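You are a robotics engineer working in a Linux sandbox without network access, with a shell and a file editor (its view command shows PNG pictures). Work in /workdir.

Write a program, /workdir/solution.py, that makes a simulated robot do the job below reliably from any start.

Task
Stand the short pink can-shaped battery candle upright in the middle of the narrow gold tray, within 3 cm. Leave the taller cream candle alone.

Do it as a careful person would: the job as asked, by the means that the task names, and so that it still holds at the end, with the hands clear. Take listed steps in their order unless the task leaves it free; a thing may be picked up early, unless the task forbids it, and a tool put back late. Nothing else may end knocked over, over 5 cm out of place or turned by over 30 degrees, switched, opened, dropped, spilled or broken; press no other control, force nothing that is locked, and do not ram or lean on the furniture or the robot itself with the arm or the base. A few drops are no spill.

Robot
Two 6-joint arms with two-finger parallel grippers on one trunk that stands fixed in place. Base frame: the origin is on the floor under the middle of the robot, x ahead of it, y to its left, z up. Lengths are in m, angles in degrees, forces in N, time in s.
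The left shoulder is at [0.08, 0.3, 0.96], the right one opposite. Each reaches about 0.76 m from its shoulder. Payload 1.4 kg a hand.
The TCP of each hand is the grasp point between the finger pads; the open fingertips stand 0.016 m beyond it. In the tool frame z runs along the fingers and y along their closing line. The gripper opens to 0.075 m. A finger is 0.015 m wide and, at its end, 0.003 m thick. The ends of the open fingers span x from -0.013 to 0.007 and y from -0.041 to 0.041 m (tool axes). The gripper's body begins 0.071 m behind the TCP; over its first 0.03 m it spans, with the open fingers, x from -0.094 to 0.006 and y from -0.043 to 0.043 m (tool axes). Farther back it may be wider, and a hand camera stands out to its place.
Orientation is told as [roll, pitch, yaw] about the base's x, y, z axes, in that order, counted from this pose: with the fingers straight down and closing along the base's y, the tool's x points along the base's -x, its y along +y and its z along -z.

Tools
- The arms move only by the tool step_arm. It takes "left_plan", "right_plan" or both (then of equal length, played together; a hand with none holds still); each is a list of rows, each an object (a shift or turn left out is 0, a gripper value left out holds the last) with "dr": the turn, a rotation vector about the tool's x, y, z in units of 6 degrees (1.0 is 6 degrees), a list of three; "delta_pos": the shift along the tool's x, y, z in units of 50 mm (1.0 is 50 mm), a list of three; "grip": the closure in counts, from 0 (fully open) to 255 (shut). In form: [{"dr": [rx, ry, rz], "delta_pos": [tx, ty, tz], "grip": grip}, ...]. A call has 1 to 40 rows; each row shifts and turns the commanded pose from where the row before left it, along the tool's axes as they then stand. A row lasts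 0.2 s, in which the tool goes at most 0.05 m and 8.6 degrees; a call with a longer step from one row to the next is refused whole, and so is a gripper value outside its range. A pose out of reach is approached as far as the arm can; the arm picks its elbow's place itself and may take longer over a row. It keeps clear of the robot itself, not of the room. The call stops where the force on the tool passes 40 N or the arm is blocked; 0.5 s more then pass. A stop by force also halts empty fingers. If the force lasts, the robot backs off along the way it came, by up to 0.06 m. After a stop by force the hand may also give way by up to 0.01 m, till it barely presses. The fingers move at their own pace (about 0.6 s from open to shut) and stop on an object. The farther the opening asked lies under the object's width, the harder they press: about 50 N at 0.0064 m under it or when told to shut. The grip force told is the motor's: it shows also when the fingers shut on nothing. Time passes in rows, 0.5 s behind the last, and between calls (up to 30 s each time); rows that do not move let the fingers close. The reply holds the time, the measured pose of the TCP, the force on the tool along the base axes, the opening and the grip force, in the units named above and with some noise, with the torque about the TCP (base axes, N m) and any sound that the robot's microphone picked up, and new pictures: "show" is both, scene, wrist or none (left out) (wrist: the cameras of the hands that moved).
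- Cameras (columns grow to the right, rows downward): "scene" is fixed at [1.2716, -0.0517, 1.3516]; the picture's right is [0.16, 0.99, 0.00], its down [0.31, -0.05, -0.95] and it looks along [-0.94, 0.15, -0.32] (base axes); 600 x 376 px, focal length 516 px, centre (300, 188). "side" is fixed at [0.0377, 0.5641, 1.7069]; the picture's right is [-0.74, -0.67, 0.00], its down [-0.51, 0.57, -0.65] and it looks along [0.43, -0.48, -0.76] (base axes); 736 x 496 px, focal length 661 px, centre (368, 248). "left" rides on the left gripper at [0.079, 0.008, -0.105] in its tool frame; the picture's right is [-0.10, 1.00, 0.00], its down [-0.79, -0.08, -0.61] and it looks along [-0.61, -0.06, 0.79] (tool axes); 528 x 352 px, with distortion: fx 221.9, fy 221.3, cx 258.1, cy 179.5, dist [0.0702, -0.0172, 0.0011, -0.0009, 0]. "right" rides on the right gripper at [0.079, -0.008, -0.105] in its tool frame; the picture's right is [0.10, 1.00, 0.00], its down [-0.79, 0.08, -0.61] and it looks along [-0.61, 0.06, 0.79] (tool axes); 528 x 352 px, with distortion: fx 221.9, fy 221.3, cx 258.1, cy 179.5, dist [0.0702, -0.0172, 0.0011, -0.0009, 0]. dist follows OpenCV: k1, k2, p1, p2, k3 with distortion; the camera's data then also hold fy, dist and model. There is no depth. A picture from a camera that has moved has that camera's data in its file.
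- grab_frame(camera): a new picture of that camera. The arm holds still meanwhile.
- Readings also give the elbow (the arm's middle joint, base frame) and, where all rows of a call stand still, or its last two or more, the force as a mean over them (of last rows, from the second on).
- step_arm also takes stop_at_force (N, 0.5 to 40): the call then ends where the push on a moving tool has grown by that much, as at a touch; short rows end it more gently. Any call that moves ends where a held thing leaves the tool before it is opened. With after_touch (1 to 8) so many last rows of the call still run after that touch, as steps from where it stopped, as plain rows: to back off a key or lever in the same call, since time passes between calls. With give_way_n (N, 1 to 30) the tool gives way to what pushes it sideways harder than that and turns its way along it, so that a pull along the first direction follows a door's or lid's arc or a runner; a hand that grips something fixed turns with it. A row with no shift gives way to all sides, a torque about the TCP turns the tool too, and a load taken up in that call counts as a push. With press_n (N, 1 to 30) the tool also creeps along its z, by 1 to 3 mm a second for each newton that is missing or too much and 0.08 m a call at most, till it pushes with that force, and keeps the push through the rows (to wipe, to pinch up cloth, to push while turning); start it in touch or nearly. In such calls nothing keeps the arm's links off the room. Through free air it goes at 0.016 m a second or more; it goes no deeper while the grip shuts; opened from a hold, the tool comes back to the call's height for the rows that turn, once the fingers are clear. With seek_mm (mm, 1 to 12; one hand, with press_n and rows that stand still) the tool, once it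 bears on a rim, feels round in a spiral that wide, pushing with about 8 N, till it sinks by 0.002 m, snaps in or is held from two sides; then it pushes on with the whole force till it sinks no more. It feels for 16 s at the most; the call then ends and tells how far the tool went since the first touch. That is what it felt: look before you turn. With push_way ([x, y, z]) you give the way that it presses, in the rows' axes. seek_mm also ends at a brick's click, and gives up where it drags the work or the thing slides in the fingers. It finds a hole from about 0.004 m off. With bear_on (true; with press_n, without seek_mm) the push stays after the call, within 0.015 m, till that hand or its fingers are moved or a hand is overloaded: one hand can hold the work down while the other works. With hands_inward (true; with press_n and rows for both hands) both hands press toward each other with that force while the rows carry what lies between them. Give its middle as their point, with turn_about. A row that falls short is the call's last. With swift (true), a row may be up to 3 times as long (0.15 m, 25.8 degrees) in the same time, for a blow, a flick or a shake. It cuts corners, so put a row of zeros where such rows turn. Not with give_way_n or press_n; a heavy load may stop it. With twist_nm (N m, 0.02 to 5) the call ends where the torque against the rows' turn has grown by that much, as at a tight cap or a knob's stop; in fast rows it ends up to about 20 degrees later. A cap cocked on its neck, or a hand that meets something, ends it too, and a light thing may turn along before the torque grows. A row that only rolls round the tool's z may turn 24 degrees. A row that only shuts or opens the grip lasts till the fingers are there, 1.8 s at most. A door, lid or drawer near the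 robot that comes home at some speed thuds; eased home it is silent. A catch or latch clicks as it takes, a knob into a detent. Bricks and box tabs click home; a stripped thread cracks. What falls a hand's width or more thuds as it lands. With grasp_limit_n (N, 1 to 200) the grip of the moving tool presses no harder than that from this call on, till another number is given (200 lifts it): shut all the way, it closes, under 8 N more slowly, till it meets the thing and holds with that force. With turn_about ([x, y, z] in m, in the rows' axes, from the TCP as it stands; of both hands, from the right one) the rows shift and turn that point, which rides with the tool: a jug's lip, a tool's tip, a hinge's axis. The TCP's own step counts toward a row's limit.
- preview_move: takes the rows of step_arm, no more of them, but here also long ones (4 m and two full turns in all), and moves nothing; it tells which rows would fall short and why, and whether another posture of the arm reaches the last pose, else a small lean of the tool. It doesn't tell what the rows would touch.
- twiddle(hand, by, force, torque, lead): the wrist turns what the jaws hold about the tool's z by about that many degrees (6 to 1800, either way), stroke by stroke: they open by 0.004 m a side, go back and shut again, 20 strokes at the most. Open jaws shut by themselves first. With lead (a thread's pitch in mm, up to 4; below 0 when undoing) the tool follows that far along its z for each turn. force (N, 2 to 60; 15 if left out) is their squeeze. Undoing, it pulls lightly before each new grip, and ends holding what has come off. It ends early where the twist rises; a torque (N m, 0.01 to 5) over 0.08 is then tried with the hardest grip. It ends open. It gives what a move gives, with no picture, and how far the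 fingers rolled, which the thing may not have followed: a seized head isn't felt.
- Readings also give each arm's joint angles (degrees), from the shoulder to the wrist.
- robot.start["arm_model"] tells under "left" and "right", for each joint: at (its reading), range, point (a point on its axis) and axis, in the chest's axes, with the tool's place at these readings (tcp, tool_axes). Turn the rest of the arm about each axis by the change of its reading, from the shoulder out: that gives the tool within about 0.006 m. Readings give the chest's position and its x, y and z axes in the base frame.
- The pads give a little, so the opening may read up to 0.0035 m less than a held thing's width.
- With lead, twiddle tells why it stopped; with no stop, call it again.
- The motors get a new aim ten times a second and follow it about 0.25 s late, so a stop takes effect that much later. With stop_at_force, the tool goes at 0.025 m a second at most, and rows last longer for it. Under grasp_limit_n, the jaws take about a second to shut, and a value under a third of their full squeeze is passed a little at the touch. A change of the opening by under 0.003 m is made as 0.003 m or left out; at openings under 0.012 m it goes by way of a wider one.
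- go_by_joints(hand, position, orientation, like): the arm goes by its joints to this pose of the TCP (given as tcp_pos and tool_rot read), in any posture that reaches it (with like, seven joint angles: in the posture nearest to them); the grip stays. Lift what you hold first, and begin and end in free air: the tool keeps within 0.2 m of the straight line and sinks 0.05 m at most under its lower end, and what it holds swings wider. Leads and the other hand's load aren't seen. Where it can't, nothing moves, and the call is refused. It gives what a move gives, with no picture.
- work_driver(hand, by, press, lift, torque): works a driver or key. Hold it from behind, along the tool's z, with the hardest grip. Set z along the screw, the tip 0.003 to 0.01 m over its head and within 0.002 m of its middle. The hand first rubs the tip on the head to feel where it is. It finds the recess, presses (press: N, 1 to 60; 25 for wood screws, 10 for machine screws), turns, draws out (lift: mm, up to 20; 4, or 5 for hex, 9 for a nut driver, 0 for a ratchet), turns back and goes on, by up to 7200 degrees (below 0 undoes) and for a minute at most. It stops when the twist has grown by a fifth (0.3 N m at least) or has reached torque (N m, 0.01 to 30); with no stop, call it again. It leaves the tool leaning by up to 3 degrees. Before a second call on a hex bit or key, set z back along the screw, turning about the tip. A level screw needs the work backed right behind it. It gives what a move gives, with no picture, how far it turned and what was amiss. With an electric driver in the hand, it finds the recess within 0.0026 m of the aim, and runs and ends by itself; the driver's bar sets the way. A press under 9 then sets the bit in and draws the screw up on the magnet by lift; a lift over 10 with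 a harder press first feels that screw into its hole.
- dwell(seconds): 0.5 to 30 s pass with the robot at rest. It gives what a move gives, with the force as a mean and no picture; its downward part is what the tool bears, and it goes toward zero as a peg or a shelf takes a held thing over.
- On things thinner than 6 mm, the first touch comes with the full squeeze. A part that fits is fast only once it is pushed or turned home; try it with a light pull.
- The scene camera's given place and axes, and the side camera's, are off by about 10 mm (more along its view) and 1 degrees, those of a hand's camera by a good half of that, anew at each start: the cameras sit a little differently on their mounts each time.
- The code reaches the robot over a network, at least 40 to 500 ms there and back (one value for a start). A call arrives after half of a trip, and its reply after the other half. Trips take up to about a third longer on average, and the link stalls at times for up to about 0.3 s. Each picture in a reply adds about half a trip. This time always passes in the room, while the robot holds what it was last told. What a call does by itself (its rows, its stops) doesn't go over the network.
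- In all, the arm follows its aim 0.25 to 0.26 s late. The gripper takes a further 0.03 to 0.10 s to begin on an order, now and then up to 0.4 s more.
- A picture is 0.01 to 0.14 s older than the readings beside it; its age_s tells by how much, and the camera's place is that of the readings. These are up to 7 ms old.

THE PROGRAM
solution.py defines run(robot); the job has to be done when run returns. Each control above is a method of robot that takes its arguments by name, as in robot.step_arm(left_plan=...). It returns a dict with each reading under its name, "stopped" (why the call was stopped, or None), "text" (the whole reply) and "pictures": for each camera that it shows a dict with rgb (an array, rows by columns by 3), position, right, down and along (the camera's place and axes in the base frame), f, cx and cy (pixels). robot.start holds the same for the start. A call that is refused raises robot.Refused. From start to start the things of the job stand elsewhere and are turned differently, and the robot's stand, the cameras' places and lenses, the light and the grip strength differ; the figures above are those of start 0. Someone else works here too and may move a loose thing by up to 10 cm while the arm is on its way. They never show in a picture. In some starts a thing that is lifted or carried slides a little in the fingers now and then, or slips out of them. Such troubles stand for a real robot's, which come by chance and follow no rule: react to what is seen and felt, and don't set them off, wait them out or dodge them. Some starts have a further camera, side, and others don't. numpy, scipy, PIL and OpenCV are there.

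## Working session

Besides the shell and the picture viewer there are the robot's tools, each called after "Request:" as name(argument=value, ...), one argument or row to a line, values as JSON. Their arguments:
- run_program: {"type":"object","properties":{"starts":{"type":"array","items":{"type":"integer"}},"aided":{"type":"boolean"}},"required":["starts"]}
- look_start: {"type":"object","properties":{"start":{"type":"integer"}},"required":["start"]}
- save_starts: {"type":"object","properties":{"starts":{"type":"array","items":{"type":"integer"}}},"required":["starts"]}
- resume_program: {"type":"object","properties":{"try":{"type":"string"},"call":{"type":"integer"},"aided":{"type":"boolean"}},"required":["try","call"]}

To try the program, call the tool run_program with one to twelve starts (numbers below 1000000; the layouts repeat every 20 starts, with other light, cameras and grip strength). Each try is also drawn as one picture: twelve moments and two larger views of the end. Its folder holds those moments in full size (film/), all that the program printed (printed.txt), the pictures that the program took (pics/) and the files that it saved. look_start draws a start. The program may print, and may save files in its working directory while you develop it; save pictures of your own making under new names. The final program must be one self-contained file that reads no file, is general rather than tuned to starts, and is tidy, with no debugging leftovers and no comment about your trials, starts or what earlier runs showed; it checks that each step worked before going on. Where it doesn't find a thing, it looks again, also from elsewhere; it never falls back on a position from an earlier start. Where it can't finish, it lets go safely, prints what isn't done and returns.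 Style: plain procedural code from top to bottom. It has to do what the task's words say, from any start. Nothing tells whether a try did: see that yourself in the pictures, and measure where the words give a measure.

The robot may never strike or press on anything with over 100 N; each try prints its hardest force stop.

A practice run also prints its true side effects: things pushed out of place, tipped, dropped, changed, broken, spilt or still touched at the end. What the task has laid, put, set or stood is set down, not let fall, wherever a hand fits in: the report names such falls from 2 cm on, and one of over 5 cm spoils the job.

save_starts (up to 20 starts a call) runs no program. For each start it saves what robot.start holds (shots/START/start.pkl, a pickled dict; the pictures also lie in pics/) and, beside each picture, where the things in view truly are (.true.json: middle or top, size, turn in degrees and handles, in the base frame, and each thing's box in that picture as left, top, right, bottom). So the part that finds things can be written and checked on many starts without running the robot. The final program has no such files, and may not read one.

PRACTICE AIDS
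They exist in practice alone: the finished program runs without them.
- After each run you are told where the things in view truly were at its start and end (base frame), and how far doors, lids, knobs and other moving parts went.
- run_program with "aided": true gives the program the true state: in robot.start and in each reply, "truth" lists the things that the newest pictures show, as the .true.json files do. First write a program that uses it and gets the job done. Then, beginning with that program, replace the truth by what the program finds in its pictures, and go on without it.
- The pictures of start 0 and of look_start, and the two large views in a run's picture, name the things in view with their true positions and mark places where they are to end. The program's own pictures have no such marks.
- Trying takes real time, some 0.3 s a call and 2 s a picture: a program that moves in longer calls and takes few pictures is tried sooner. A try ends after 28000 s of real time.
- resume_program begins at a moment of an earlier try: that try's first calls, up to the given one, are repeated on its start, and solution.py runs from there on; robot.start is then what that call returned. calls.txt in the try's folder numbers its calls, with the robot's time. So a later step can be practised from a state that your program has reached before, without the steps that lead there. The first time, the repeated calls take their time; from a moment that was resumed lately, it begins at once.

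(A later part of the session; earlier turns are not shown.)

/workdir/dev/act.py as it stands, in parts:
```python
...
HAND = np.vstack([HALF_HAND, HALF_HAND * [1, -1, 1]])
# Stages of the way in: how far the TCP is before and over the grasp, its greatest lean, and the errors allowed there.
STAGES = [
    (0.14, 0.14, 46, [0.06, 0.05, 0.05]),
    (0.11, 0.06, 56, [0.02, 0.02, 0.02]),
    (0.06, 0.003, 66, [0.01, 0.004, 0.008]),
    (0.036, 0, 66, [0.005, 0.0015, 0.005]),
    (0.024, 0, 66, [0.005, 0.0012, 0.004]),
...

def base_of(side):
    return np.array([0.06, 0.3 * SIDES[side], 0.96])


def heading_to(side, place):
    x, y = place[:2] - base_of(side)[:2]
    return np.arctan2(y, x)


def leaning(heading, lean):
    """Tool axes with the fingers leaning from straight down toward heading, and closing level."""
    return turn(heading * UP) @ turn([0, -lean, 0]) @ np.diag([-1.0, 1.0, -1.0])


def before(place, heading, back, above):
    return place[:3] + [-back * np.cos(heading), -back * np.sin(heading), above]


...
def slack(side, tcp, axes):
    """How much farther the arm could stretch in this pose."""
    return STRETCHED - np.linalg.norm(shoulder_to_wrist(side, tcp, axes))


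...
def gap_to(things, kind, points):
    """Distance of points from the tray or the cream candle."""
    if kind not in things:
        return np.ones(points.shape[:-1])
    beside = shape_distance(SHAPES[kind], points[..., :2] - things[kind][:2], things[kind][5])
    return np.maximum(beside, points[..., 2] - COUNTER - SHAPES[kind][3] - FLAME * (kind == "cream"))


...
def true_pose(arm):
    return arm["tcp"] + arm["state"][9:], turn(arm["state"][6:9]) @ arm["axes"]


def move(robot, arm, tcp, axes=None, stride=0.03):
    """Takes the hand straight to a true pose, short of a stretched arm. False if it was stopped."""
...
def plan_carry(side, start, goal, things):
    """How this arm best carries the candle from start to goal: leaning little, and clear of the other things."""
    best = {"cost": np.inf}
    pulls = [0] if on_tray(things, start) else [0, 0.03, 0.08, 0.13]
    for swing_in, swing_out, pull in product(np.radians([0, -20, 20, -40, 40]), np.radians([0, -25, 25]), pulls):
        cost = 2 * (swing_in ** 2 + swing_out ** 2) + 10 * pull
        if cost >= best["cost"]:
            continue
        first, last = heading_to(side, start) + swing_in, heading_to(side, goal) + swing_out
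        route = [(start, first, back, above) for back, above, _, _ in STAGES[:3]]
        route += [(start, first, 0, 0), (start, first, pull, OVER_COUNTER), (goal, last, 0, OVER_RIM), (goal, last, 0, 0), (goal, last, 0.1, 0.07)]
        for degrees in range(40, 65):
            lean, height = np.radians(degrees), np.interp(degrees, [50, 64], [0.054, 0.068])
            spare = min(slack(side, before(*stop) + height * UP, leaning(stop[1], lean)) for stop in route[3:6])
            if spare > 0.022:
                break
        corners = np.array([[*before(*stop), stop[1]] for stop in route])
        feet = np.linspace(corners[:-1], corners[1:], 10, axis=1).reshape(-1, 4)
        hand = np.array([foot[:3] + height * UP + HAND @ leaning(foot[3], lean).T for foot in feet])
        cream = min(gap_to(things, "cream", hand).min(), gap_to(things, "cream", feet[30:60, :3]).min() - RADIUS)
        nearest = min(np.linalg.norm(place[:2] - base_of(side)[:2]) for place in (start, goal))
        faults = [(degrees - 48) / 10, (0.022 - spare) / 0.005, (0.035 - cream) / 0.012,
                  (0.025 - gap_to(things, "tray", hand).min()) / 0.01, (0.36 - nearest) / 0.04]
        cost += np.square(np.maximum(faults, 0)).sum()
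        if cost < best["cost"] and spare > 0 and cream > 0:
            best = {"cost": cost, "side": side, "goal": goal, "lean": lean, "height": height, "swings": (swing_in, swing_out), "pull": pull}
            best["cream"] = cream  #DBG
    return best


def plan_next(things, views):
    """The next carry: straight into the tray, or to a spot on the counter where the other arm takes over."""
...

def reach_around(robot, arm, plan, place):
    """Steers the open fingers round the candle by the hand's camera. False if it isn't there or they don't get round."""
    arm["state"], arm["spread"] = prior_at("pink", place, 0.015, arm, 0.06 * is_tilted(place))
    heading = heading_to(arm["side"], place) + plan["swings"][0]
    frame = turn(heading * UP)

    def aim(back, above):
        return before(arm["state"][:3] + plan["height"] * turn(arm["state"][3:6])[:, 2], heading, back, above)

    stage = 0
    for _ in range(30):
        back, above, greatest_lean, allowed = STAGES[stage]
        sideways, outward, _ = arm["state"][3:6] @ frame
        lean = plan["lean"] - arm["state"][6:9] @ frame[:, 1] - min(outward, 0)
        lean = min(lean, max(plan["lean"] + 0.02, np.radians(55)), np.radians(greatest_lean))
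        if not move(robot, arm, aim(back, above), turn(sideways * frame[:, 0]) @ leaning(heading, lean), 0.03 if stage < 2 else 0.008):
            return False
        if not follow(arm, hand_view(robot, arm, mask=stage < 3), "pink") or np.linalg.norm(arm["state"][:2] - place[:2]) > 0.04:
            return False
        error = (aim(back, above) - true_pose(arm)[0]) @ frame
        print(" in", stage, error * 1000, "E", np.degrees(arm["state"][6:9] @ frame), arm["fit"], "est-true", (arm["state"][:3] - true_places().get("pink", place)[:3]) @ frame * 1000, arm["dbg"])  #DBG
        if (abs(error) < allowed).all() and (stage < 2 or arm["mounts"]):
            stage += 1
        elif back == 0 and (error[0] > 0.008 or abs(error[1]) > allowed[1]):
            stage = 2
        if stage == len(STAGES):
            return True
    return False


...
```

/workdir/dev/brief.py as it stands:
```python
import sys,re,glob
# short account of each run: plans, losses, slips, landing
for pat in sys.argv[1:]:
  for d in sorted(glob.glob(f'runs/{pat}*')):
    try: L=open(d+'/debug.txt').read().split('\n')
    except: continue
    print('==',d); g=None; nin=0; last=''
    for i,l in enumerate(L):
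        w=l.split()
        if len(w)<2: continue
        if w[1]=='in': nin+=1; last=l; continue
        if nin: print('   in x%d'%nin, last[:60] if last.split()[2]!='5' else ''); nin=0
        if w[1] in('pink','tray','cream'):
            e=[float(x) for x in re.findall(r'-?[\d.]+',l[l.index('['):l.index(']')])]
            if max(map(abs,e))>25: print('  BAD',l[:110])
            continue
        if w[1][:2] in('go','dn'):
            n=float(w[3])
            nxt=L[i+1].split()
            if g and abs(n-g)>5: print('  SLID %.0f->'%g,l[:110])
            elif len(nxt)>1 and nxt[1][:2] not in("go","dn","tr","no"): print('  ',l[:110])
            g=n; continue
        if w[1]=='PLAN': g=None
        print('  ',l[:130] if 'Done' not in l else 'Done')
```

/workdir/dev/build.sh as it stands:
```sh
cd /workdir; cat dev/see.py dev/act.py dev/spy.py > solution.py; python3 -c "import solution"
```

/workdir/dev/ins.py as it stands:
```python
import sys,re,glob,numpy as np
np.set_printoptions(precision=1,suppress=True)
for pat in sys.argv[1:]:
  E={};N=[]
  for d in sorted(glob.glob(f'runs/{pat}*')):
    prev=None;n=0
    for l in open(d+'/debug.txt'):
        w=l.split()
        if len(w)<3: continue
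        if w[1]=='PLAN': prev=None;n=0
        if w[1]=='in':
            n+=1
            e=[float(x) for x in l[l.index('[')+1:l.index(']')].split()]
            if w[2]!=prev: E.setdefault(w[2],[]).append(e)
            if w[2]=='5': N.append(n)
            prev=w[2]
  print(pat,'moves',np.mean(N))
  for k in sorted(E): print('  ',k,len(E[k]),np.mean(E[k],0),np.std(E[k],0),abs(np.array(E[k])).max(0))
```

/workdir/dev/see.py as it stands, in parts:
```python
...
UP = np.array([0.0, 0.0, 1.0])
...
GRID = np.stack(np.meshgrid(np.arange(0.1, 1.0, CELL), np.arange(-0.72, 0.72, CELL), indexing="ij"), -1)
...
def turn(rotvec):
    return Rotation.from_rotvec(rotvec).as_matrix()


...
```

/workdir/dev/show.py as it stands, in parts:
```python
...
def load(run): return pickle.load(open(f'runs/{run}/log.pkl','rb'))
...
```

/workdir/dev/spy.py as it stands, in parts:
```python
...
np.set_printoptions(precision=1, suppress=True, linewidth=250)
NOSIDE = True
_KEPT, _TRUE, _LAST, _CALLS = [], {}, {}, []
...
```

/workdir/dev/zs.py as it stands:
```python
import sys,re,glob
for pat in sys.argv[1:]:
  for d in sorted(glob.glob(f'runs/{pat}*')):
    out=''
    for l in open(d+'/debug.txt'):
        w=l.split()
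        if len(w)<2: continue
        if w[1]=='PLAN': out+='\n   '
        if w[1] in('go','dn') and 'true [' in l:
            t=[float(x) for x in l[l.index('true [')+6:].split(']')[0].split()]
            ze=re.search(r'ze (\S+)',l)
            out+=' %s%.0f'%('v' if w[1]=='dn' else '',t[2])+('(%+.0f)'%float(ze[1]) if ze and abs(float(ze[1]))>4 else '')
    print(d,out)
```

Request:
run_program(
  starts=[192,193,194,195,196,197,198,199,202,204,210,212],
  aided=true,
)

```text
start 192: the program ran to its end; ended at 123 s after 79 calls; force stops 0; side effects: none; picture: runs/020_start192/film.png
truly, at the start (base frame, m): battery candle middle [0.593, -0.112, 0.976], turned 62.0 degrees; candle tray top [0.615, 0.079, 0.924], turned 82.0 degrees; battery candle middle [0.633, -0.3, 0.993], turned -90.0 degrees; cream candle button middle [0.618, -0.3, 1.045], slid to -0.0 (shut 0.0, open 0.002); pink candle button middle [0.606, -0.119, 1.01], slid to -0.0 (shut 0.0, open 0.002); gold candle tray middle [0.615, 0.079, 0.929], turned 82.0 degrees
truly, at the end (base frame, m): battery candle middle [0.621, 0.079, 0.98], turned 78.0 degrees; candle tray top [0.615, 0.079, 0.924], turned 82.0 degrees; cream candle button middle [0.618, -0.3, 1.045], slid to -0.0 (shut 0.0, open 0.002); battery candle middle [0.633, -0.3, 0.993], turned -90.0 degrees
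truly, parts that move: cream candle button slides from 0 (shut) to 2 (open) mm: -0 at the start, -0 to -0 on the way, -0 at the end; pink candle button slides from 0 (shut) to 2 (open) mm: -0 at the start, -0 to -0 on the way, -0 at the end; purple gift box lid turns from 0 (shut) to 115 (open) degrees: 0.1 at the start, 0.1 to 0.1 on the way, 0.1 at the end
#60 Done: the pink candle stands in the middle of the gold tray.

start 193: the program ran to its end; ended at 185 s after 129 calls; force stops 0; side effects: none; picture: runs/020_start193/film.png
truly, at the start (base frame, m): battery candle middle [0.627, -0.115, 0.976], turned 28.0 degrees; candle tray top [0.577, 0.147, 0.924], turned 72.0 degrees; gold candle tray middle [0.577, 0.147, 0.929], turned 72.0 degrees; battery candle middle [0.691, -0.25, 0.993], turned -90.0 degrees; cream candle button middle [0.676, -0.25, 1.045], slid to -0.0 (shut 0.0, open 0.002); sponge middle [0.72, -0.4, 0.936]
truly, at the end (base frame, m): battery candle middle [0.578, 0.148, 0.98], turned 65.0 degrees; candle tray top [0.577, 0.147, 0.924], turned 72.0 degrees; pink candle button middle [0.592, 0.141, 1.014], slid to -0.0 (shut 0.0, open 0.002); cream candle button middle [0.676, -0.25, 1.045], slid to -0.0 (shut 0.0, open 0.002)
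truly, parts that move: cream candle button slides from 0 (shut) to 2 (open) mm: -0 at the start, -0 to -0 on the way, -0 at the end; pink candle button slides from 0 (shut) to 2 (open) mm: -0 at the start, -0 to -0 on the way, -0 at the end; purple gift box lid turns from 0 (shut) to 115 (open) degrees: 0.1 at the start, 0.1 to 0.1 on the way, 0.1 at the end; spray bottle trigger turns from 0 (shut) to 20 (open) degrees: -0 at the start, -0 to -0 on the way, -0 at the end
#95 Done: the pink candle stands in the middle of the gold tray.

start 194: the program ran to its end; ended at 216 s after 146 calls; force stops 0; side effects: none; picture: runs/020_start194/film.png
truly, at the start (base frame, m): battery candle middle [0.529, -0.063, 0.976], turned -52.0 degrees; candle tray top [0.639, 0.205, 0.924], turned -143.0 degrees; gold candle tray middle [0.639, 0.205, 0.929], turned -143.0 degrees; pink candle button middle [0.517, -0.072, 1.01], slid to -0.0 (shut 0.0, open 0.002); battery candle middle [0.68, -0.128, 0.993], turned -90.0 degrees; cream candle button middle [0.665, -0.128, 1.045], slid to -0.0 (shut 0.0, open 0.002)
truly, at the end (base frame, m): battery candle middle [0.641, 0.206, 0.98], turned -10.0 degrees; candle tray top [0.639, 0.205, 0.924], turned -143.0 degrees; pink candle button middle [0.638, 0.192, 1.014], slid to -0.0 (shut 0.0, open 0.002)
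truly, parts that move: pink candle button slides from 0 (shut) to 2 (open) mm: -0 at the start, -0 to -0 on the way, -0 at the end; cream candle button slides from 0 (shut) to 2 (open) mm: -0 at the start, -0 to -0 on the way, -0 at the end; spray bottle trigger turns from 0 (shut) to 20 (open) degrees: -0 at the start, -0 to -0 on the way, -0 at the end; purple gift box lid turns from 0 (shut) to 115 (open) degrees: 0.1 at the start, 0.1 to 0.1 on the way, 0.1 at the end
#108 Done: the pink candle stands in the middle of the gold tray.

start 195: the program ran to its end; ended at 140 s after 87 calls; force stops 0; side effects: none; picture: runs/020_start195/film.png
truly, at the start (base frame, m): battery candle middle [0.358, -0.242, 0.976], turned 84.0 degrees; candle tray top [0.471, 0.204, 0.924], turned 123.0 degrees; cream candle button middle [0.433, -0.3, 1.045], slid to -0.0 (shut 0.0, open 0.002); pink candle button middle [0.373, -0.244, 1.01], slid to -0.0 (shut 0.0, open 0.002); battery candle middle [0.448, -0.3, 0.993], turned -90.0 degrees; gold candle tray middle [0.471, 0.204, 0.929], turned 123.0 degrees
truly, at the end (base frame, m): battery candle middle [0.468, 0.208, 0.98], turned 134.0 degrees; candle tray top [0.471, 0.204, 0.924], turned 123.0 degrees; cream candle button middle [0.433, -0.3, 1.045], slid to -0.0 (shut 0.0, open 0.002); battery candle middle [0.448, -0.3, 0.993], turned -90.0 degrees; pink candle button middle [0.479, 0.219, 1.014], slid to -0.0 (shut 0.0, open 0.002); gold candle tray middle [0.471, 0.204, 0.929], turned 123.0 degrees; sponge middle [0.67, -0.45, 0.936]
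truly, parts that move: cream candle button slides from 0 (shut) to 2 (open) mm: -0 at the start, -0 to -0 on the way, -0 at the end; pink candle button slides from 0 (shut) to 2 (open) mm: -0 at the start, -0 to -0 on the way, -0 at the end; purple gift box lid turns from 0 (shut) to 115 (open) degrees: 0.1 at the start, 0.1 to 0.1 on the way, 0.1 at the end
#70 Done: the pink candle stands in the middle of the gold tray.

start 196: the program ran to its end; ended at 210 s after 138 calls; force stops 0; side effects: none; picture: runs/020_start196/film.png
truly, at the start (base frame, m): battery candle middle [0.606, -0.219, 0.976], turned 64.0 degrees; candle tray top [0.585, 0.166, 0.924], turned -86.0 degrees; gold candle tray middle [0.585, 0.166, 0.929], turned -86.0 degrees; pink candle button middle [0.619, -0.226, 1.01], slid to -0.0 (shut 0.0, open 0.002); battery candle middle [0.68, -0.331, 0.993], turned -90.0 degrees; cream candle button middle [0.665, -0.331, 1.045], slid to -0.0 (shut 0.0, open 0.002); sponge middle [0.82, -0.4, 0.936]
truly, at the end (base frame, m): battery candle middle [0.588, 0.168, 0.98], turned 125.0 degrees; candle tray top [0.585, 0.166, 0.924], turned -86.0 degrees; cream candle button middle [0.665, -0.331, 1.045], slid to -0.0 (shut 0.0, open 0.002); pink candle button middle [0.6, 0.176, 1.014], slid to -0.0 (shut 0.0, open 0.002); battery candle middle [0.68, -0.331, 0.993], turned -90.0 degrees
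truly, parts that move: pink candle button slides from 0 (shut) to 2 (open) mm: -0 at the start, -0 to -0 on the way, -0 at the end; cream candle button slides from 0 (shut) to 2 (open) mm: -0 at the start, -0 to -0 on the way, -0 at the end; purple gift box lid turns from 0 (shut) to 115 (open) degrees: 0.1 at the start, 0.1 to 0.1 on the way, 0.1 at the end; spray bottle trigger turns from 0 (shut) to 20 (open) degrees: -0 at the start, -0 to -0 on the way, -0 at the end
#104 Done: the pink candle stands in the middle of the gold tray.

start 197: the program ran to its end; ended at 97 s after 75 calls; force stops 0; side effects: none; picture: runs/020_start197/film.png
truly, at the start (base frame, m): battery candle middle [0.627, -0.185, 0.976], turned -5.0 degrees; candle tray top [0.615, 0.042, 0.924], turned -83.0 degrees; pink candle button middle [0.626, -0.2, 1.01], slid to -0.0 (shut 0.0, open 0.002); battery candle middle [0.68, -0.394, 0.993], turned -90.0 degrees; cream candle button middle [0.665, -0.394, 1.045], slid to -0.0 (shut 0.0, open 0.002); gold candle tray middle [0.615, 0.042, 0.929], turned -83.0 degrees
truly, at the end (base frame, m): battery candle middle [0.616, 0.043, 0.98], turned 15.0 degrees; candle tray top [0.615, 0.042, 0.924], turned -83.0 degrees; cream candle button middle [0.665, -0.394, 1.045], slid to -0.0 (shut 0.0, open 0.002); battery candle middle [0.68, -0.394, 0.993], turned -90.0 degrees
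truly, parts that move: pink candle button slides from 0 (shut) to 2 (open) mm: -0 at the start, -0 to -0 on the way, -0 at the end; cream candle button slides from 0 (shut) to 2 (open) mm: -0 at the start, -0 to -0 on the way, -0 at the end; purple gift box lid turns from 0 (shut) to 115 (open) degrees: 0.1 at the start, 0.1 to 0.1 on the way, 0.1 at the end
#54 Done: the pink candle stands in the middle of the gold tray.

start 198: the program ran to its end; ended at 155 s after 96 calls; force stops 0; side effects: none; picture: runs/020_start198/film.png
truly, at the start (base frame, m): battery candle middle [0.556, -0.152, 0.976], turned 12.0 degrees; candle tray top [0.554, 0.07, 0.924], turned -151.0 degrees; battery candle middle [0.58, -0.41, 0.993], turned -90.0 degrees; pink candle button middle [0.559, -0.167, 1.01], slid to -0.0 (shut 0.0, open 0.002); cream candle button middle [0.565, -0.41, 1.045], slid to -0.0 (shut 0.0, open 0.002); gold candle tray middle [0.554, 0.07, 0.929], turned -151.0 degrees; sponge middle [0.72, -0.4, 0.936]
truly, at the end (base frame, m): battery candle middle [0.555, 0.072, 0.98], turned 34.0 degrees; candle tray top [0.554, 0.07, 0.924], turned -151.0 degrees; cream candle button middle [0.565, -0.41, 1.045], slid to -0.0 (shut 0.0, open 0.002); battery candle middle [0.58, -0.41, 0.993], turned -90.0 degrees
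truly, parts that move: pink candle button slides from 0 (shut) to 2 (open) mm: -0 at the start, -0 to -0 on the way, -0 at the end; cream candle button slides from 0 (shut) to 2 (open) mm: -0 at the start, -0 to -0 on the way, -0 at the end; purple gift box lid turns from 0 (shut) to 115 (open) degrees: 0.1 at the start, 0.1 to 0.1 on the way, 0.1 at the end; spray bottle trigger turns from 0 (shut) to 20 (open) degrees: -0 at the start, -0 to -0 on the way, -0 at the end
#82 Done: the pink candle stands in the middle of the gold tray.

start 199: the program ran to its end; ended at 225 s after 114 calls; force stops 0; side effects: none; picture: runs/020_start199/film.png
truly, at the start (base frame, m): battery candle middle [0.365, -0.242, 0.976], turned 96.0 degrees; candle tray top [0.417, 0.094, 0.924], turned -76.0 degrees; gold candle tray middle [0.417, 0.094, 0.929], turned -76.0 degrees; cream candle button middle [0.444, -0.3, 1.045], slid to -0.0 (shut 0.0, open 0.002); pink candle button middle [0.38, -0.24, 1.01], slid to -0.0 (shut 0.0, open 0.002); battery candle middle [0.459, -0.3, 0.993], turned -90.0 degrees; orange-handled panda mug middle [0.717, 0.195, 0.96], turned -90.0 degrees; artificial tulip middle [0.686, 0.616, 0.935], turned -90.0 degrees; sponge middle [0.67, -0.45, 0.936]
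truly, at the end (base frame, m): battery candle middle [0.422, 0.091, 0.98], turned 127.0 degrees; candle tray top [0.417, 0.094, 0.924], turned -76.0 degrees; cream candle button middle [0.444, -0.3, 1.045], slid to -0.0 (shut 0.0, open 0.002); battery candle middle [0.459, -0.3, 0.993], turned -90.0 degrees; pink candle button middle [0.434, 0.1, 1.014], slid to -0.0 (shut 0.0, open 0.002); gold candle tray middle [0.417, 0.094, 0.929], turned -76.0 degrees
truly, parts that move: cream candle button slides from 0 (shut) to 2 (open) mm: -0 at the start, -0 to -0 on the way, -0 at the end; pink candle button slides from 0 (shut) to 2 (open) mm: -0 at the start, -0 to -0 on the way, -0 at the end; purple gift box lid turns from 0 (shut) to 115 (open) degrees: 0.1 at the start, 0.1 to 0.1 on the way, 0.1 at the end
#93 Done: the pink candle stands in the middle of the gold tray.

start 202: the program ran to its end; ended at 106 s after 75 calls; force stops 0; side effects: none; picture: runs/020_start202/film.png
truly, at the start (base frame, m): battery candle middle [0.59, -0.124, 0.976], turned 134.0 degrees; candle tray top [0.581, 0.115, 0.924], turned -69.0 degrees; gold candle tray middle [0.581, 0.115, 0.929], turned -69.0 degrees; battery candle middle [0.63, -0.369, 0.993], turned -90.0 degrees; cream candle button middle [0.615, -0.369, 1.045], slid to -0.0 (shut 0.0, open 0.002); pink candle button middle [0.601, -0.114, 1.01], slid to -0.0 (shut 0.0, open 0.002)
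truly, at the end (base frame, m): battery candle middle [0.584, 0.116, 0.98], turned 155.0 degrees; candle tray top [0.581, 0.115, 0.924], turned -69.0 degrees; cream candle button middle [0.615, -0.369, 1.045], slid to -0.0 (shut 0.0, open 0.002); battery candle middle [0.63, -0.369, 0.993], turned -90.0 degrees
truly, parts that move: cream candle button slides from 0 (shut) to 2 (open) mm: -0 at the start, -0 to -0 on the way, -0 at the end; pink candle button slides from 0 (shut) to 2 (open) mm: -0 at the start, -0 to -0 on the way, -0 at the end; purple gift box lid turns from 0 (shut) to 115 (open) degrees: 0.1 at the start, 0.1 to 0.1 on the way, 0.1 at the end; spray bottle trigger turns from 0 (shut) to 20 (open) degrees: -0 at the start, -0 to -0 on the way, -0 at the end
#57 Done: the pink candle stands in the middle of the gold tray.

start 204: the program ran to its end; ended at 103 s after 75 calls; force stops 0; side effects: none; picture: runs/020_start204/film.png
truly, at the start (base frame, m): battery candle middle [0.603, -0.078, 0.976], turned 114.0 degrees; candle tray top [0.676, 0.103, 0.924], turned 35.0 degrees; pink candle button middle [0.617, -0.072, 1.01], slid to -0.0 (shut 0.0, open 0.002); gold candle tray middle [0.676, 0.103, 0.929], turned 35.0 degrees; battery candle middle [0.73, -0.349, 0.993], turned -90.0 degrees
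truly, at the end (base frame, m): battery candle middle [0.68, 0.103, 0.98], turned 131.0 degrees; candle tray top [0.676, 0.103, 0.924], turned 35.0 degrees
truly, parts that move: pink candle button slides from 0 (shut) to 2 (open) mm: -0 at the start, -0 to -0 on the way, -0 at the end; cream candle button slides from 0 (shut) to 2 (open) mm: -0 at the start, -0 to -0 on the way, -0 at the end; purple gift box lid turns from 0 (shut) to 115 (open) degrees: 0.1 at the start, 0.1 to 0.1 on the way, 0.1 at the end
#57 Done: the pink candle stands in the middle of the gold tray.

start 210: the program ran to its end; ended at 104 s after 75 calls; force stops 0; side effects: none; picture: runs/020_start210/film.png
truly, at the start (base frame, m): battery candle middle [0.603, -0.081, 0.976], turned -133.0 degrees; candle tray top [0.685, 0.132, 0.924], turned 104.0 degrees; battery candle middle [0.68, -0.193, 0.993], turned -90.0 degrees; pink candle button middle [0.592, -0.071, 1.01], slid to -0.0 (shut 0.0, open 0.002); cream candle button middle [0.665, -0.193, 1.045], slid to -0.0 (shut 0.0, open 0.002); gold candle tray middle [0.685, 0.132, 0.929], turned 104.0 degrees
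truly, at the end (base frame, m): battery candle middle [0.685, 0.135, 0.98], turned -115.0 degrees; candle tray top [0.685, 0.132, 0.924], turned 104.0 degrees
truly, parts that move: pink candle button slides from 0 (shut) to 2 (open) mm: -0 at the start, -0 to -0 on the way, -0 at the end; cream candle button slides from 0 (shut) to 2 (open) mm: -0 at the start, -0 to -0 on the way, -0 at the end; purple gift box lid turns from 0 (shut) to 115 (open) degrees: 0.1 at the start, 0.1 to 0.1 on the way, 0.1 at the end
#55 Done: the pink candle stands in the middle of the gold tray.

start 212: the program ran to its end; ended at 180 s after 126 calls; force stops 0; side effects: none; picture: runs/020_start212/film.png
truly, at the start (base frame, m): battery candle middle [0.593, -0.112, 0.976], turned 62.0 degrees; candle tray top [0.615, 0.079, 0.924], turned 82.0 degrees; battery candle middle [0.633, -0.3, 0.993], turned -90.0 degrees; cream candle button middle [0.618, -0.3, 1.045], slid to -0.0 (shut 0.0, open 0.002); pink candle button middle [0.606, -0.119, 1.01], slid to -0.0 (shut 0.0, open 0.002); gold candle tray middle [0.615, 0.079, 0.929], turned 82.0 degrees
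truly, at the end (base frame, m): battery candle middle [0.617, 0.079, 0.98], turned 77.0 degrees; candle tray top [0.615, 0.079, 0.924], turned 82.0 degrees; cream candle button middle [0.618, -0.3, 1.045], slid to -0.0 (shut 0.0, open 0.002); battery candle middle [0.633, -0.3, 0.993], turned -90.0 degrees
truly, parts that move: cream candle button slides from 0 (shut) to 2 (open) mm: -0 at the start, -0 to -0 on the way, -0 at the end; pink candle button slides from 0 (shut) to 2 (open) mm: -0 at the start, -0 to -0 on the way, -0 at the end; purple gift box lid turns from 0 (shut) to 115 (open) degrees: 0.1 at the start, 0.1 to 0.1 on the way, 0.1 at the end
#85 Done: the pink candle stands in the middle of the gold tray.
```

```bash
cd /workdir && python3 dev/brief.py 020 | grep -v "pose z\|Done\| off " | cut -c1-120; python3 dev/zs.py 020 | grep -v "^ *$"; python3 dev/ins.py 020
```

```text
== runs/020_start192
   #8 PLAN left tray lean 63 cost 2.5 pull 0.03 cream 0.121 [0. 0.]
   in x7 
== runs/020_start193
   #8 PLAN right [480. -52. 920.] lean 46 cost 0.0 pull 0.00 cream 0.042 [0. 0.]
   in x8 
   #45 PLAN left tray lean 40 cost 0.0 pull 0.00 cream 0.211 [0. 0.]
   in x9 
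== runs/020_start194
   #8 PLAN left tray lean 47 cost 0.0 pull 0.00 cream 0.091 [0. 0.]
   in x1 #9 in 0 [-8.1 -4.1 4.4] E [-1.7 4.6 0.1] m0.94 v1.00 u0.9 es
   #10 lost pink m0.01 v1.00 u2.2
   #19 PLAN right [528. 16. 920.] lean 41 cost 0.0 pull 0.00 cream 0.052 [0. 0.]
   in x8 
  BAD #60 cream [-4. 28.5] support 0.83 rival 0.32 {2: 1.1, 1: 1.7}
   #60 PLAN left tray lean 46 cost 0.0 pull 0.00 cream 0.123 [0. 0.]
   in x7 
== runs/020_start195
   #8 PLAN left tray lean 50 cost 0.0 pull 0.00 cream 0.038 [0. 0.]
   in x7 
== runs/020_start196
   #8 PLAN right [540. -40. 920.] lean 40 cost 0.3 pull 0.00 cream 0.033 [-20. 0.]
   in x7 
   #50 PLAN left tray lean 45 cost 0.0 pull 0.00 cream 0.233 [0. 0.]
   in x11 
== runs/020_start197
   #8 PLAN right tray lean 61 cost 1.7 pull 0.00 cream 0.111 [0. 0.]
   in x9 
== runs/020_start198
  BAD #23 pink [26.8 2.2] support 1.88 rival 0.08 {2: 1.7, 1: 1.3, 0: 2.0}
   #26 PLAN right tray lean 53 cost 0.2 pull 0.00 cream 0.161 [0. 0.]
   in x8 
== runs/020_start199
   #8 PLAN left tray lean 52 cost 0.2 pull 0.00 cream 0.038 [0. 0.]
   in x1 #9 in 0 [-7.8 -5.6 4.8] E [4.4 1.8 0.4] m0.95 v1.00 u0.9 est
   #10 lost pink m0.17 v1.00 u1.3
  BAD #19 cream [238.4 505.9] support 0.49 rival 0.36 {1: 1.3, 0: 1.2}
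   #28 !! 95.9 None ['left hand out of reach, approached as far as the arm can: row 9 (row 9: joint 4 at its end (1 is a
  BAD #37 cream [271.9 517.9] support 0.57 rival 0.37 {1: 1.4, 0: 1.3}
   #37 PLAN left tray lean 55 cost 7.3 pull 0.03 cream 0.004 [0. 0.]
   in x9 
== runs/020_start202
   #8 PLAN left tray lean 64 cost 2.9 pull 0.03 cream 0.174 [0. 0.]
   in x6 
   #17 no tray 0.3155817368124811
   #20 no tray 0.3356251053850083
== runs/020_start204
   #8 PLAN left tray lean 62 cost 2.3 pull 0.03 cream 0.226 [0. 0.]
   in x6 
== runs/020_start210
   #8 PLAN left tray lean 62 cost 2.3 pull 0.03 cream 0.065 [0. 0.]
   in x8 
  SLID 64-> #22 go grip 70.4 h0.88 foot [-132.9 124.2 20.3] true [-129.9 123.2 22. ] 3 m0.80 v0.33 u0.5 ze -0.5 w 70.5/4
== runs/020_start212
   #8 PLAN right tray lean 63 cost 2.2 pull 0.00 cream 0.088 [0. 0.]
   in x8 
   #18 go grip 65.0 h0.95 foot [-203.9 8. 10.8] true [-195. -0.2 11. ] 4 m0.91 v0.87 u1.2 ze -17.8 w 70.5/48 q3 8
   #18 !! 60.0 stopped in row 6 (right hand): the held thing left the tool; the commanded pose is now the measured one [
   #27 PLAN left tray lean 60 cost 1.7 pull 0.03 cream 0.143 [0. 0.]
   in x15 
runs/020_start192 
    8(-21) 28 23 29 27 28 28 29 28 30 27 v21 v15 v8 v4 v4(+5)
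runs/020_start193 
    19(-10) 26 16 18 15 v11 v5 v2 v1 v1(+5)
    18(-12) 28 32 28 26 27 29 27 29 29 30 v21 v14 v10 v4 v5(+5)
runs/020_start194 
    20(-10) 18 13 14 27 v22 v13 v6 v2 v0 v0(+5) v1(+5)
    20(-10) 28 32 28 29 30 30 31 29 29 28 v20 v13 v10 v4 v4(+5)
runs/020_start195 
    14(-16) 29 29 17 19 19 22 31 28 36(+5) 30 30 32 30 24(-5) v17 v11 v7 v4 v4(+5)
runs/020_start196 
    18(-12) 30 27 29 22 26 v18 v10 v7 v-0 v1(+5) v1(+5)
    17(-12) 28 27 28 31 27 30 28 29 30 v23 v15 v10 v5 v4 v5(+5)
runs/020_start197 
    11(-18) 20 28 29 29 29 29 30 29 30 v23 v17 v5(-5) v5(+4)
runs/020_start198 
    20(-10) 11 17 27 27 29 28 27 30 v26(+5) v15 v15(+4) v9 v4 v5(+5)
runs/020_start199 
    13(-17) 27 29 17 31 29 28 29 30 27 29 32 30 v23 v9(-6) v5 v4(+4)
runs/020_start202 
    10(-19) 25 27 29 30 28 30 29 29 32 27 v24 v17 v10 v4 v4(+5)
runs/020_start204 
    11(-18) 26 26 27 30 26 27 29 31 28 29 v19 v12 v14(+7) v4 v4(+5)
runs/020_start210 
    12(-18) 27 22 29 32 31 31 30 30 31 29 v19 v17(+5) v6(-5) v4
runs/020_start212 
    11(-18)
    12(-17) 27 25 28 27 26 34(+5) 22 29 27 27 v21 v13 v8 v9(+6) v4 v5(+5)
020 moves 8.3125
   0 18 [-0.  -2.9 -3. ] [6.9 3.8 5.2] [18.   9.1 19.4]
   1 16 [-2.7  1.7  2.3] [2.3 2.8 7.5] [ 7.8  9.1 14.1]
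   2 16 [3.5 1.1 5.6] [2.1 2.6 6.5] [ 7.7  6.6 16.1]
   3 16 [-0.7  0.4  0.1] [2.2 1.8 3.4] [5.2 3.8 5.9]
   4 16 [0.1 0.4 0.2] [0.7 1.  1.4] [1.2 1.8 4.1]
   5 16 [-0.5 -0.6  0.8] [0.8 0.7 1.2] [2.  1.7 3.5]
```

```bash
cd /workdir && sed -i 's/^NOSIDE = True/NOSIDE = False/' dev/spy.py && sh dev/build.sh && cat > dev/t_moves.py <<'EOF'
import glob,pickle,numpy as np,sys
sys.path.insert(0,'.');import solution as S
print=S._print
L={}
for d in sorted(glob.glob('runs/0[012]*')):
    try: K=pickle.load(open(d+'/log.pkl','rb'))
    except Exception: continue
    T=[k['true'] for k in K if all(x in k.get('true',{}) for x in('pink','cream','tray'))]
    if not T: continue
    n=int(d.split('start')[1]); L.setdefault(n%20,T[0])
    for a,b in zip(T[:30],T[1:]):
        if np.linalg.norm(a['pink'][:2]-T[0]['pink'][:2])<0.002 and np.linalg.norm(b['pink'][:2]-a['pink'][:2])>0.02 and abs(b['pink'][2]-a['pink'][2])<0.001:
            print(d,(b['pink'][:2]-a['pink'][:2])*1000,'cream gap %.0f tray gap %.0f'%(np.linalg.norm(b['pink'][:2]-b['cream'][:2])*1000-72,(S.gap_to(b,'tray',b['pink'][:3])-0.036)*1000))
pickle.dump(L,open('dev/layouts.pkl','wb'));print(len(L))
EOF
python3 dev/t_moves.py
```

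```text
runs/008_start0 [-24.  68.] cream gap 181 tray gap 30
runs/008_start8 [ 37. -43.] cream gap 68 tray gap 75
runs/009_start17 [-30. -93.] cream gap 71 tray gap 155
runs/011_start10 [-43. -44.] cream gap 66 tray gap 134
runs/012_start106 [-75.   1.] cream gap 92 tray gap 41
runs/013_start118 [87. 29.] cream gap 222 tray gap 131
runs/014_start115 [52. 32.] cream gap 26 tray gap 265
runs/016_start132 [  0. -69.] cream gap 54 tray gap 100
runs/017_start122 [50. 51.] cream gap 224 tray gap 36
runs/017_start135 [55. 15.] cream gap 9 tray gap 281
runs/018_start142 [ -1. -84.] cream gap 94 tray gap 156
runs/018_start152 [  1. -77.] cream gap 46 tray gap 107
runs/019_start187 [-52. -12.] cream gap 50 tray gap 52
runs/019_start190 [-30.  89.] cream gap 156 tray gap 58
runs/020_start194 [ 23. -92.] cream gap 59 tray gap 216
runs/020_start199 [57. 15.] cream gap 10 tray gap 155
20
```

```bash
cd /workdir && cat > dev/t_plan.py <<'EOF'
import pickle,numpy as np,sys,time
sys.path.insert(0,'.');import solution as S
print=S._print
L=pickle.load(open('dev/layouts.pkl','rb'))
S.top_down=lambda *a: np.float32((S.GRID[...,0]>0.3)&(S.GRID[...,0]<0.7))
S.corrected=lambda v,s:v
views=[(None,{'state':0})]
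rng=np.random.default_rng(int(sys.argv[1]));n=0;C=[]
def clear(plan,T,E):
    side=plan['side'];start=T['pink'];goal=plan['goal'];first=S.heading_to(side,start)+plan['swings'][0];last=S.heading_to(side,goal)+plan['swings'][1]
    route=[(start,first,b,a) for b,a,_,_ in S.STAGES[:3]]+[(start,first,0,0),(start,first,plan['pull'],0.017),(goal,last,0,0.029),(goal,last,0,0),(goal,last,0.1,0.07)]
    c=np.array([[*S.before(*s),s[1]] for s in route]);feet=np.linspace(c[:-1],c[1:],40,axis=1).reshape(-1,4)
    hand=np.array([f[:3]+plan['height']*S.UP+S.HAND@S.leaning(f[3],plan['lean']).T for f in feet])
    return S.gap_to(T,'cream',hand).min()*1000,(S.gap_to(T,'cream',feet[120:240,:3]).min()-0.036)*1000,S.gap_to(T,'tray',hand).min()*1000
t=time.time()
while n<int(sys.argv[2]):
    k=rng.integers(20);T={x:L[k][x].copy() for x in('pink','cream','tray')}
    a=rng.uniform(0,7);T['pink'][:2]+=rng.uniform(0.05,0.1)*np.array([np.cos(a),np.sin(a)])
    gap=np.linalg.norm(T['pink'][:2]-T['cream'][:2])-0.072
    if gap<0.006 or S.gap_to(T,'tray',T['pink'][:3])<0.045 or T['pink'][0]<0.31: continue
    if len(sys.argv)>3 and gap>0.03: continue
    n+=1;E={x:T[x].copy() for x in T};E['cream'][:2]+=rng.normal(0,0.006,2)
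    p=S.plan_next(E,views)
    if p is None: print(k,'NONE',T['pink'][:2]*1000,'gap %.0f'%(gap*1000));continue
    c=clear(p,T,E);C.append(c)
    if min(c)<4 or p['cost']>10: print(k,T['pink'][:2]*1000,'gap %.0f'%(gap*1000),p['side'],p['into_tray'],'cost %.1f lean %.0f pull %.2f'%(p['cost'],np.degrees(p['lean']),p['pull']),np.degrees(p['swings']),np.round(c))
print(n,time.time()-t)
EOF
python3 dev/t_plan.py 0 300 > /tmp/a.txt & python3 dev/t_plan.py 1 80 near > /tmp/b.txt; wait; cat /tmp/a.txt; echo; cat /tmp/b.txt
```

```text
1 [ 636.  -136.3] gap 24 right True cost 9.6 lean 57 pull 0.00 [-40.   0.] [ 2. 24. 35.]
6 NONE [ 588. -169.] gap 10
13 NONE [ 708.9 -158.6] gap 21
16 NONE [ 692.2 -247.5] gap 12
13 [ 702.8 -152. ] gap 27 right False cost 8.1 lean 64 pull 0.00 [-20.   0.] [ 4. 27. 44.]
6 [ 577.3 -164.4] gap 14 right True cost 9.0 lean 55 pull 0.00 [-40. -25.] [-1. 14. 26.]
16 [ 703.2 -224.4] gap 37 right False cost 17.6 lean 64 pull 0.03 [-40.   0.] [22. 37. 58.]
300 263.9265682697296

6 NONE [ 605.9 -157.5] gap 26
10 [ 653.8 -114.6] gap 11 right False cost 8.1 lean 54 pull 0.00 [-20.   0.] [-2. 11. 61.]
1 NONE [ 666.4 -154.8] gap 13
6 NONE [ 588.  -169.4] gap 10
80 135.67052483558655
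```

```bash
cd /workdir && sed -i 's/np.radians(\[0, -20, 20, -40, 40\])/np.radians([0, -20, 20, -40, 40, -60, 60])/' dev/act.py && sh dev/build.sh && cat > dev/t_plan2.py <<'EOF'
import sys;sys.argv=['',0,0]
exec(open('dev/t_plan.py').read())
sys.path.insert(0,'dev');import play
st,_=pickle.load(open('runs/016_start130/calls.pkl','rb'))
for k,x,y in [(6,588,-169),(13,708.9,-158.6),(16,692.2,-247.5),(6,605.9,-157.5),(1,666.4,-154.8),(10,653.8,-114.6),(6,577.3,-164.4),(1,636,-136.3),(16,703.2,-224.4)]:
    T={n:L[k][n].copy() for n in('pink','cream','tray')};T['pink'][:2]=x/1000,y/1000
    p=S.plan_next(T,views)
    if p is None: print(k,'NONE',x,y,T['cream'][:2]*1000);continue
    h=S.heading_to(p['side'],T['pink'])+p['swings'][0];m=st['arm_model'][p['side']]
    q=np.array(m['at'],float)
    Q=[]
    for back,above,gl,_ in (S.STAGES[0],S.STAGES[2],S.STAGES[5]):
        for _ in range(3): q=play.ik(m,S.before(T['pink'],h,back,above+p['height']),S.leaning(h,min(p['lean'],np.radians(gl))),q)
        Q.append(np.round(q[[0,1,3,4,5,6]]).astype(int))
    print(k,x,y,p['side'],p['into_tray'],'cost %.1f lean %.0f pull %.2f'%(p['cost'],np.degrees(p['lean']),p['pull']),np.degrees(p['swings']),np.round(clear(p,T,T)),*Q)
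EOF
python3 dev/t_plan2.py
```

```text
0 1.1920928955078125e-06
6 588 -169 right True cost 10.5 lean 61 pull 0.00 [-60.   0.] [ 7. 10. 14.] [ 39  79  13 136 136  83] [ 33  82 -25 104 149  69] [ 27  84 -26  94 147  57]
13 NONE 708.9 -158.6 [ 691. -250.]
16 692.2 -247.5 right False cost 10.1 lean 64 pull 0.03 [-40.   0.] [ 6. 12. 58.] [ 23  85  13 140 127  48] [ 19  85  13 140 137  31] [ 14  85  13 140 133  27]
6 605.9 -157.5 right True cost 12.9 lean 64 pull 0.03 [-60.   0.] [19. 26.  9.] [ 38  83  13 138 136  81] [ 34  83  13 138 152  67] [ 27  83  13 138 149  55]
1 NONE 666.4 -154.8 [ 630. -232.]
10 653.8 -114.6 right False cost 7.7 lean 62 pull 0.03 [-40.   0.] [10. 11. 63.] [ 36  81  13 137 128  48] [ 31  81  13 137 136  33] [ 26  81  13 137 132  28]
6 577.3 -164.4 right True cost 6.3 lean 57 pull 0.00 [-60.   0.] [14. 14. 21.] [ 40  76  14 134 136  83] [ 33  76  14 134 145  70] [ 27  76  14 134 143  59]
1 636 -136.3 right True cost 9.6 lean 57 pull 0.00 [-40.   0.] [ 2. 24. 35.] [ 35  74  13 132 128  49] [ 30  90 -42  89 132  37] [ 24  85 -26  75 129  31]
16 703.2 -224.4 right False cost 8.0 lean 59 pull 0.03 [-20.   0.] [ 5. 37. 59.] [ 17  49  13  83 111  22] [ 14  94 -47  77 113  15] [ 11  85 -22  60 111  13]
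```

```bash
cd /workdir && python3 - <<'EOF'
s=open('dev/t_plan2.py').read()
a=s.index("    q=np.array(m['at']");b=s.index("    print(k,x,y,p['side']")
s=s[:a]+"    Q=[round(1000*S.slack(p['side'],S.before(T['pink'],h,back,above+p['height']),S.leaning(h,min(p['lean'],np.radians(gl))))) for back,above,gl,_ in S.STAGES]\n"+s[b:]
s=s.replace("(16,703.2,-224.4)]","(16,703.2,-224.4),(10,603,-81),(12,594,-189),(13,702.8,-152)]")
open('dev/t_plan2.py','w').write(s)
EOF
python3 dev/t_plan2.py; grep " in " runs/018_start152/debug.txt | cut -c1-170
```

```text
0 9.5367431640625e-07
6 588 -169 right True cost 10.5 lean 61 pull 0.00 [-60.   0.] [ 7. 10. 14.] -74 -12 29 31 31 30
13 NONE 708.9 -158.6 [ 691. -250.]
16 692.2 -247.5 right False cost 10.1 lean 64 pull 0.03 [-40.   0.] [ 6. 12. 58.] -55 15 49 38 32 19
6 605.9 -157.5 right True cost 12.9 lean 64 pull 0.03 [-60.   0.] [19. 26.  9.] -89 -28 17 20 20 19
1 NONE 666.4 -154.8 [ 630. -232.]
10 653.8 -114.6 right False cost 7.7 lean 62 pull 0.03 [-40.   0.] [10. 11. 63.] -46 25 53 43 37 24
6 577.3 -164.4 right True cost 6.3 lean 57 pull 0.00 [-60.   0.] [14. 14. 21.] -66 -4 31 32 32 30
1 636 -136.3 right True cost 9.6 lean 57 pull 0.00 [-40.   0.] [ 2. 24. 35.] -27 46 59 49 43 30
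16 703.2 -224.4 right False cost 8.0 lean 59 pull 0.03 [-20.   0.] [ 5. 37. 59.] -4 68 72 54 44 25
10 603 -81 left True cost 1.7 lean 60 pull 0.03 [0. 0.] [78. 64. 39.] 4 76 78 57 46 24
12 594 -189 right False cost 1.3 lean 43 pull 0.00 [-40.   0.] [28. 46. 48.] 3 49 62 52 46 33
13 702.8 -152 right False cost 9.5 lean 64 pull 0.00 [-20.   0.] [ 4. 27. 44.] -16 56 78 60 50 30
#12 in 0 [ 5. -4.9 1.5] E [-1.2 3.7 0.1] m0.92 v0.92 u0.8 est-true [ 4.7 -3.4 0.5] ze 7.8 w 74.9/0 q3 26 F [-6 5 -6]
#26 in 0 [ 2.8 -5.8 0.3] E [-2.9 1.3 -0.3] m0.94 v0.92 u0.4 est-true [ 3.8 -0.8 0.1] ze 2.3 w 74.9/0 q3 69 F [-4 -2 -4]
#27 in 1 [-8.7 0.9 1. ] E [-3.2 1.9 0.4] m0.85 v1.00 u0.9 est-true [3.2 0.2 0.1] ze 0.5 w 74.9/0 q3 100 F [4 2 2]
#28 in 2 [ 0.3 4.2 -1.4] E [-3.3 2.1 0.7] m0.98 v1.00 u0.5 est-true [3.1 0.7 0.1] ze 2.0 w 74.9/0 q3 111 F [-1 0 2]
#29 in 2 [-0.2 3.6 3.4] E [-3.3 2.2 0.7] m0.99 v1.00 u1.4 est-true [2.8 1.6 0.1] ze -3.4 w 74.9/0 q3 111 F [-1 0 1]
#30 in 3 [ 1.7 -2.9 1.2] E [-3.6 2. -0.4] m0.97 v1.00 u1.0 est-true [2.8 0.4 0.1] ze -0.9 w 74.9/0 q3 106 F [-5 -1 -1]
#31 in 3 [-0.8 0.5 2.2] E [-3.6 2. -0.4] m0.95 v1.00 u0.5 est-true [2.9 0.4 0.1] ze -1.3 w 74.9/0 q3 106 F [ 0 0 -1]
#32 in 4 [ 0.7 -0.1 -2. ] E [-3.3 1.7 -0.3] m0.99 v1.00 u0.6 est-true [2.9 0.6 0.1] ze 1.7 w 74.9/0 q3 104 F [-4 -1 -1]
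#33 in 5 [0.1 1.1 0.7] E [-3.3 1.8 -0.1] m0.98 v0.82 u0.4 est-true [2.9 0.9 0.1] ze -0.3 w 74.9/0 q3 98 F [-5 0 -1]
#81 Done: the pink candle stands in the middle of the gold tray.
```

```bash
cd /workdir && python3 - <<'EOF'
s=open('dev/act.py').read()
a=s.index('# Stages of the way in');b=s.index('def base_of')
s=s[:a]+'''# Stages of the way in: how far the TCP is before and over the grasp, its share of the planned swing to the side,
# its greatest lean, and the errors allowed there.
STAGES = [
    (0.14, 0.14, 0.4, 46, [0.06, 0.05, 0.05]),
    (0.11, 0.06, 0.8, 56, [0.02, 0.02, 0.02]),
    (0.06, 0.003, 1, 66, [0.01, 0.004, 0.008]),
    (0.036, 0, 1, 66, [0.005, 0.0015, 0.005]),
    (0.024, 0, 1, 66, [0.005, 0.0012, 0.004]),
    (0, 0, 1, 66, [0.005, 0.003, 0.005]),
]


'''+s[b:]
s=s.replace('''        route = [(start, first, back, above) for back, above, _, _ in STAGES[:3]]
''','''        route = [(start, first - (1 - share) * swing_in, back, above) for back, above, share, _, _ in STAGES[:3]]
''')
a=s.index('    heading = heading_to(arm["side"], place) + plan["swings"][0]\n');b=s.index('        sideways, outward, _ =')
s=s[:a]+'''    stage = 0
    for _ in range(30):
        back, above, share, greatest_lean, allowed = STAGES[stage]
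        heading = heading_to(arm["side"], place) + share * plan["swings"][0]
        frame = turn(heading * UP)
'''+s[b:]
s=s.replace('def reach_around(','''def grasp_point(arm, plan):
    return arm["state"][:3] + plan["height"] * turn(arm["state"][3:6])[:, 2]


def reach_around(''')
s=s.replace('''        if not move(robot, arm, aim(back, above), turn(sideways * frame[:, 0]) @ leaning(heading, lean), 0.03 if stage < 2 else 0.008):
''','''        axes = turn(sideways * frame[:, 0]) @ leaning(heading, lean)
        if not move(robot, arm, before(grasp_point(arm, plan), heading, back, above), axes, 0.03 if stage < 2 else 0.008):
''')
s=s.replace('(aim(back, above) - true_pose(arm)[0])','(before(grasp_point(arm, plan), heading, back, above) - true_pose(arm)[0])')
open('dev/act.py','w').write(s)
s=open('dev/t_plan.py').read()
s=s.replace("[(start,first,b,a) for b,a,_,_ in S.STAGES[:3]]","[(start,first-(1-sh)*plan['swings'][0],b,a) for b,a,sh,_,_ in S.STAGES[:3]]")
open('dev/t_plan.py','w').write(s)
s=open('dev/t_plan2.py').read()
s=s.replace("S.before(T['pink'],h,back,above+p['height']),S.leaning(h,","S.before(T['pink'],h-(1-sh)*p['swings'][0],back,above+p['height']),S.leaning(h-(1-sh)*p['swings'][0],").replace("back,above,gl,_ in","back,above,sh,gl,_ in")
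open('dev/t_plan2.py','w').write(s)
EOF
sh dev/build.sh; python3 dev/t_plan2.py; sed -n '/^def grasp_point/,/^def holding/p' dev/act.py | grep -v DBG
```

```text
0 1.430511474609375e-06
6 588 -169 right True cost 10.5 lean 61 pull 0.00 [-60.   0.] [ 7. 10. 14.] 51 47 29 31 31 30
13 NONE 708.9 -158.6 [ 691. -250.]
16 692.2 -247.5 right False cost 10.1 lean 64 pull 0.03 [-40.   0.] [ 6. 12. 58.] 9 44 49 38 32 19
6 605.9 -157.5 right True cost 12.9 lean 64 pull 0.03 [-60.   0.] [19. 26.  9.] 37 31 17 20 20 19
1 NONE 666.4 -154.8 [ 630. -232.]
10 653.8 -114.6 right False cost 7.7 lean 62 pull 0.03 [-40.   0.] [10. 11. 63.] 18 54 53 43 37 24
6 577.3 -164.4 right True cost 6.3 lean 57 pull 0.00 [-60.   0.] [14. 14. 21.] 59 55 31 32 32 30
1 636 -136.3 right True cost 9.6 lean 57 pull 0.00 [-40.   0.] [ 2. 24. 35.] 37 75 59 49 43 30
16 703.2 -224.4 right False cost 8.0 lean 59 pull 0.03 [-20.   0.] [ 5. 37. 59.] 13 76 72 54 44 25
10 603 -81 left True cost 1.7 lean 60 pull 0.03 [0. 0.] [78. 64. 39.] 4 76 78 57 46 24
12 594 -189 right False cost 1.3 lean 43 pull 0.00 [-40.   0.] [28. 46. 48.] 63 73 62 52 46 33
13 702.8 -152 right False cost 9.5 lean 64 pull 0.00 [-20.   0.] [ 4. 27. 44.] 1 63 78 60 50 30
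def grasp_point(arm, plan):
    return arm["state"][:3] + plan["height"] * turn(arm["state"][3:6])[:, 2]


def reach_around(robot, arm, plan, place):
    """Steers the open fingers round the candle by the hand's camera. False if it isn't there or they don't get round."""
    arm["state"], arm["spread"] = prior_at("pink", place, 0.015, arm, 0.06 * is_tilted(place))
    stage = 0
    for _ in range(30):
        back, above, share, greatest_lean, allowed = STAGES[stage]
        heading = heading_to(arm["side"], place) + share * plan["swings"][0]
        frame = turn(heading * UP)
        sideways, outward, _ = arm["state"][3:6] @ frame
        lean = plan["lean"] - arm["state"][6:9] @ frame[:, 1] - min(outward, 0)
        lean = min(lean, max(plan["lean"] + 0.02, np.radians(55)), np.radians(greatest_lean))
        axes = turn(sideways * frame[:, 0]) @ leaning(heading, lean)
        if not move(robot, arm, before(grasp_point(arm, plan), heading, back, above), axes, 0.03 if stage < 2 else 0.008):
            return False
        if not follow(arm, hand_view(robot, arm, mask=stage < 3), "pink") or np.linalg.norm(arm["state"][:2] - place[:2]) > 0.04:
            return False
        error = (before(grasp_point(arm, plan), heading, back, above) - true_pose(arm)[0]) @ frame
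        if (abs(error) < allowed).all() and (stage < 2 or arm["mounts"]):
            stage += 1
        elif back == 0 and (error[0] > 0.008 or abs(error[1]) > allowed[1]):
            stage = 2
        if stage == len(STAGES):
            return True
    return False


def holding(arm):
```

```bash
cd /workdir && sed -i 's/np.radians(\[0, -20, 20, -40, 40, -60, 60\])/np.radians([-60, 60])/' solution.py && grep -n "\[-60, 60\]" solution.py
```

```text
582:    for swing_in, swing_out, pull in product(np.radians([-60, 60]), np.radians([0, -25, 25]), pulls):
```

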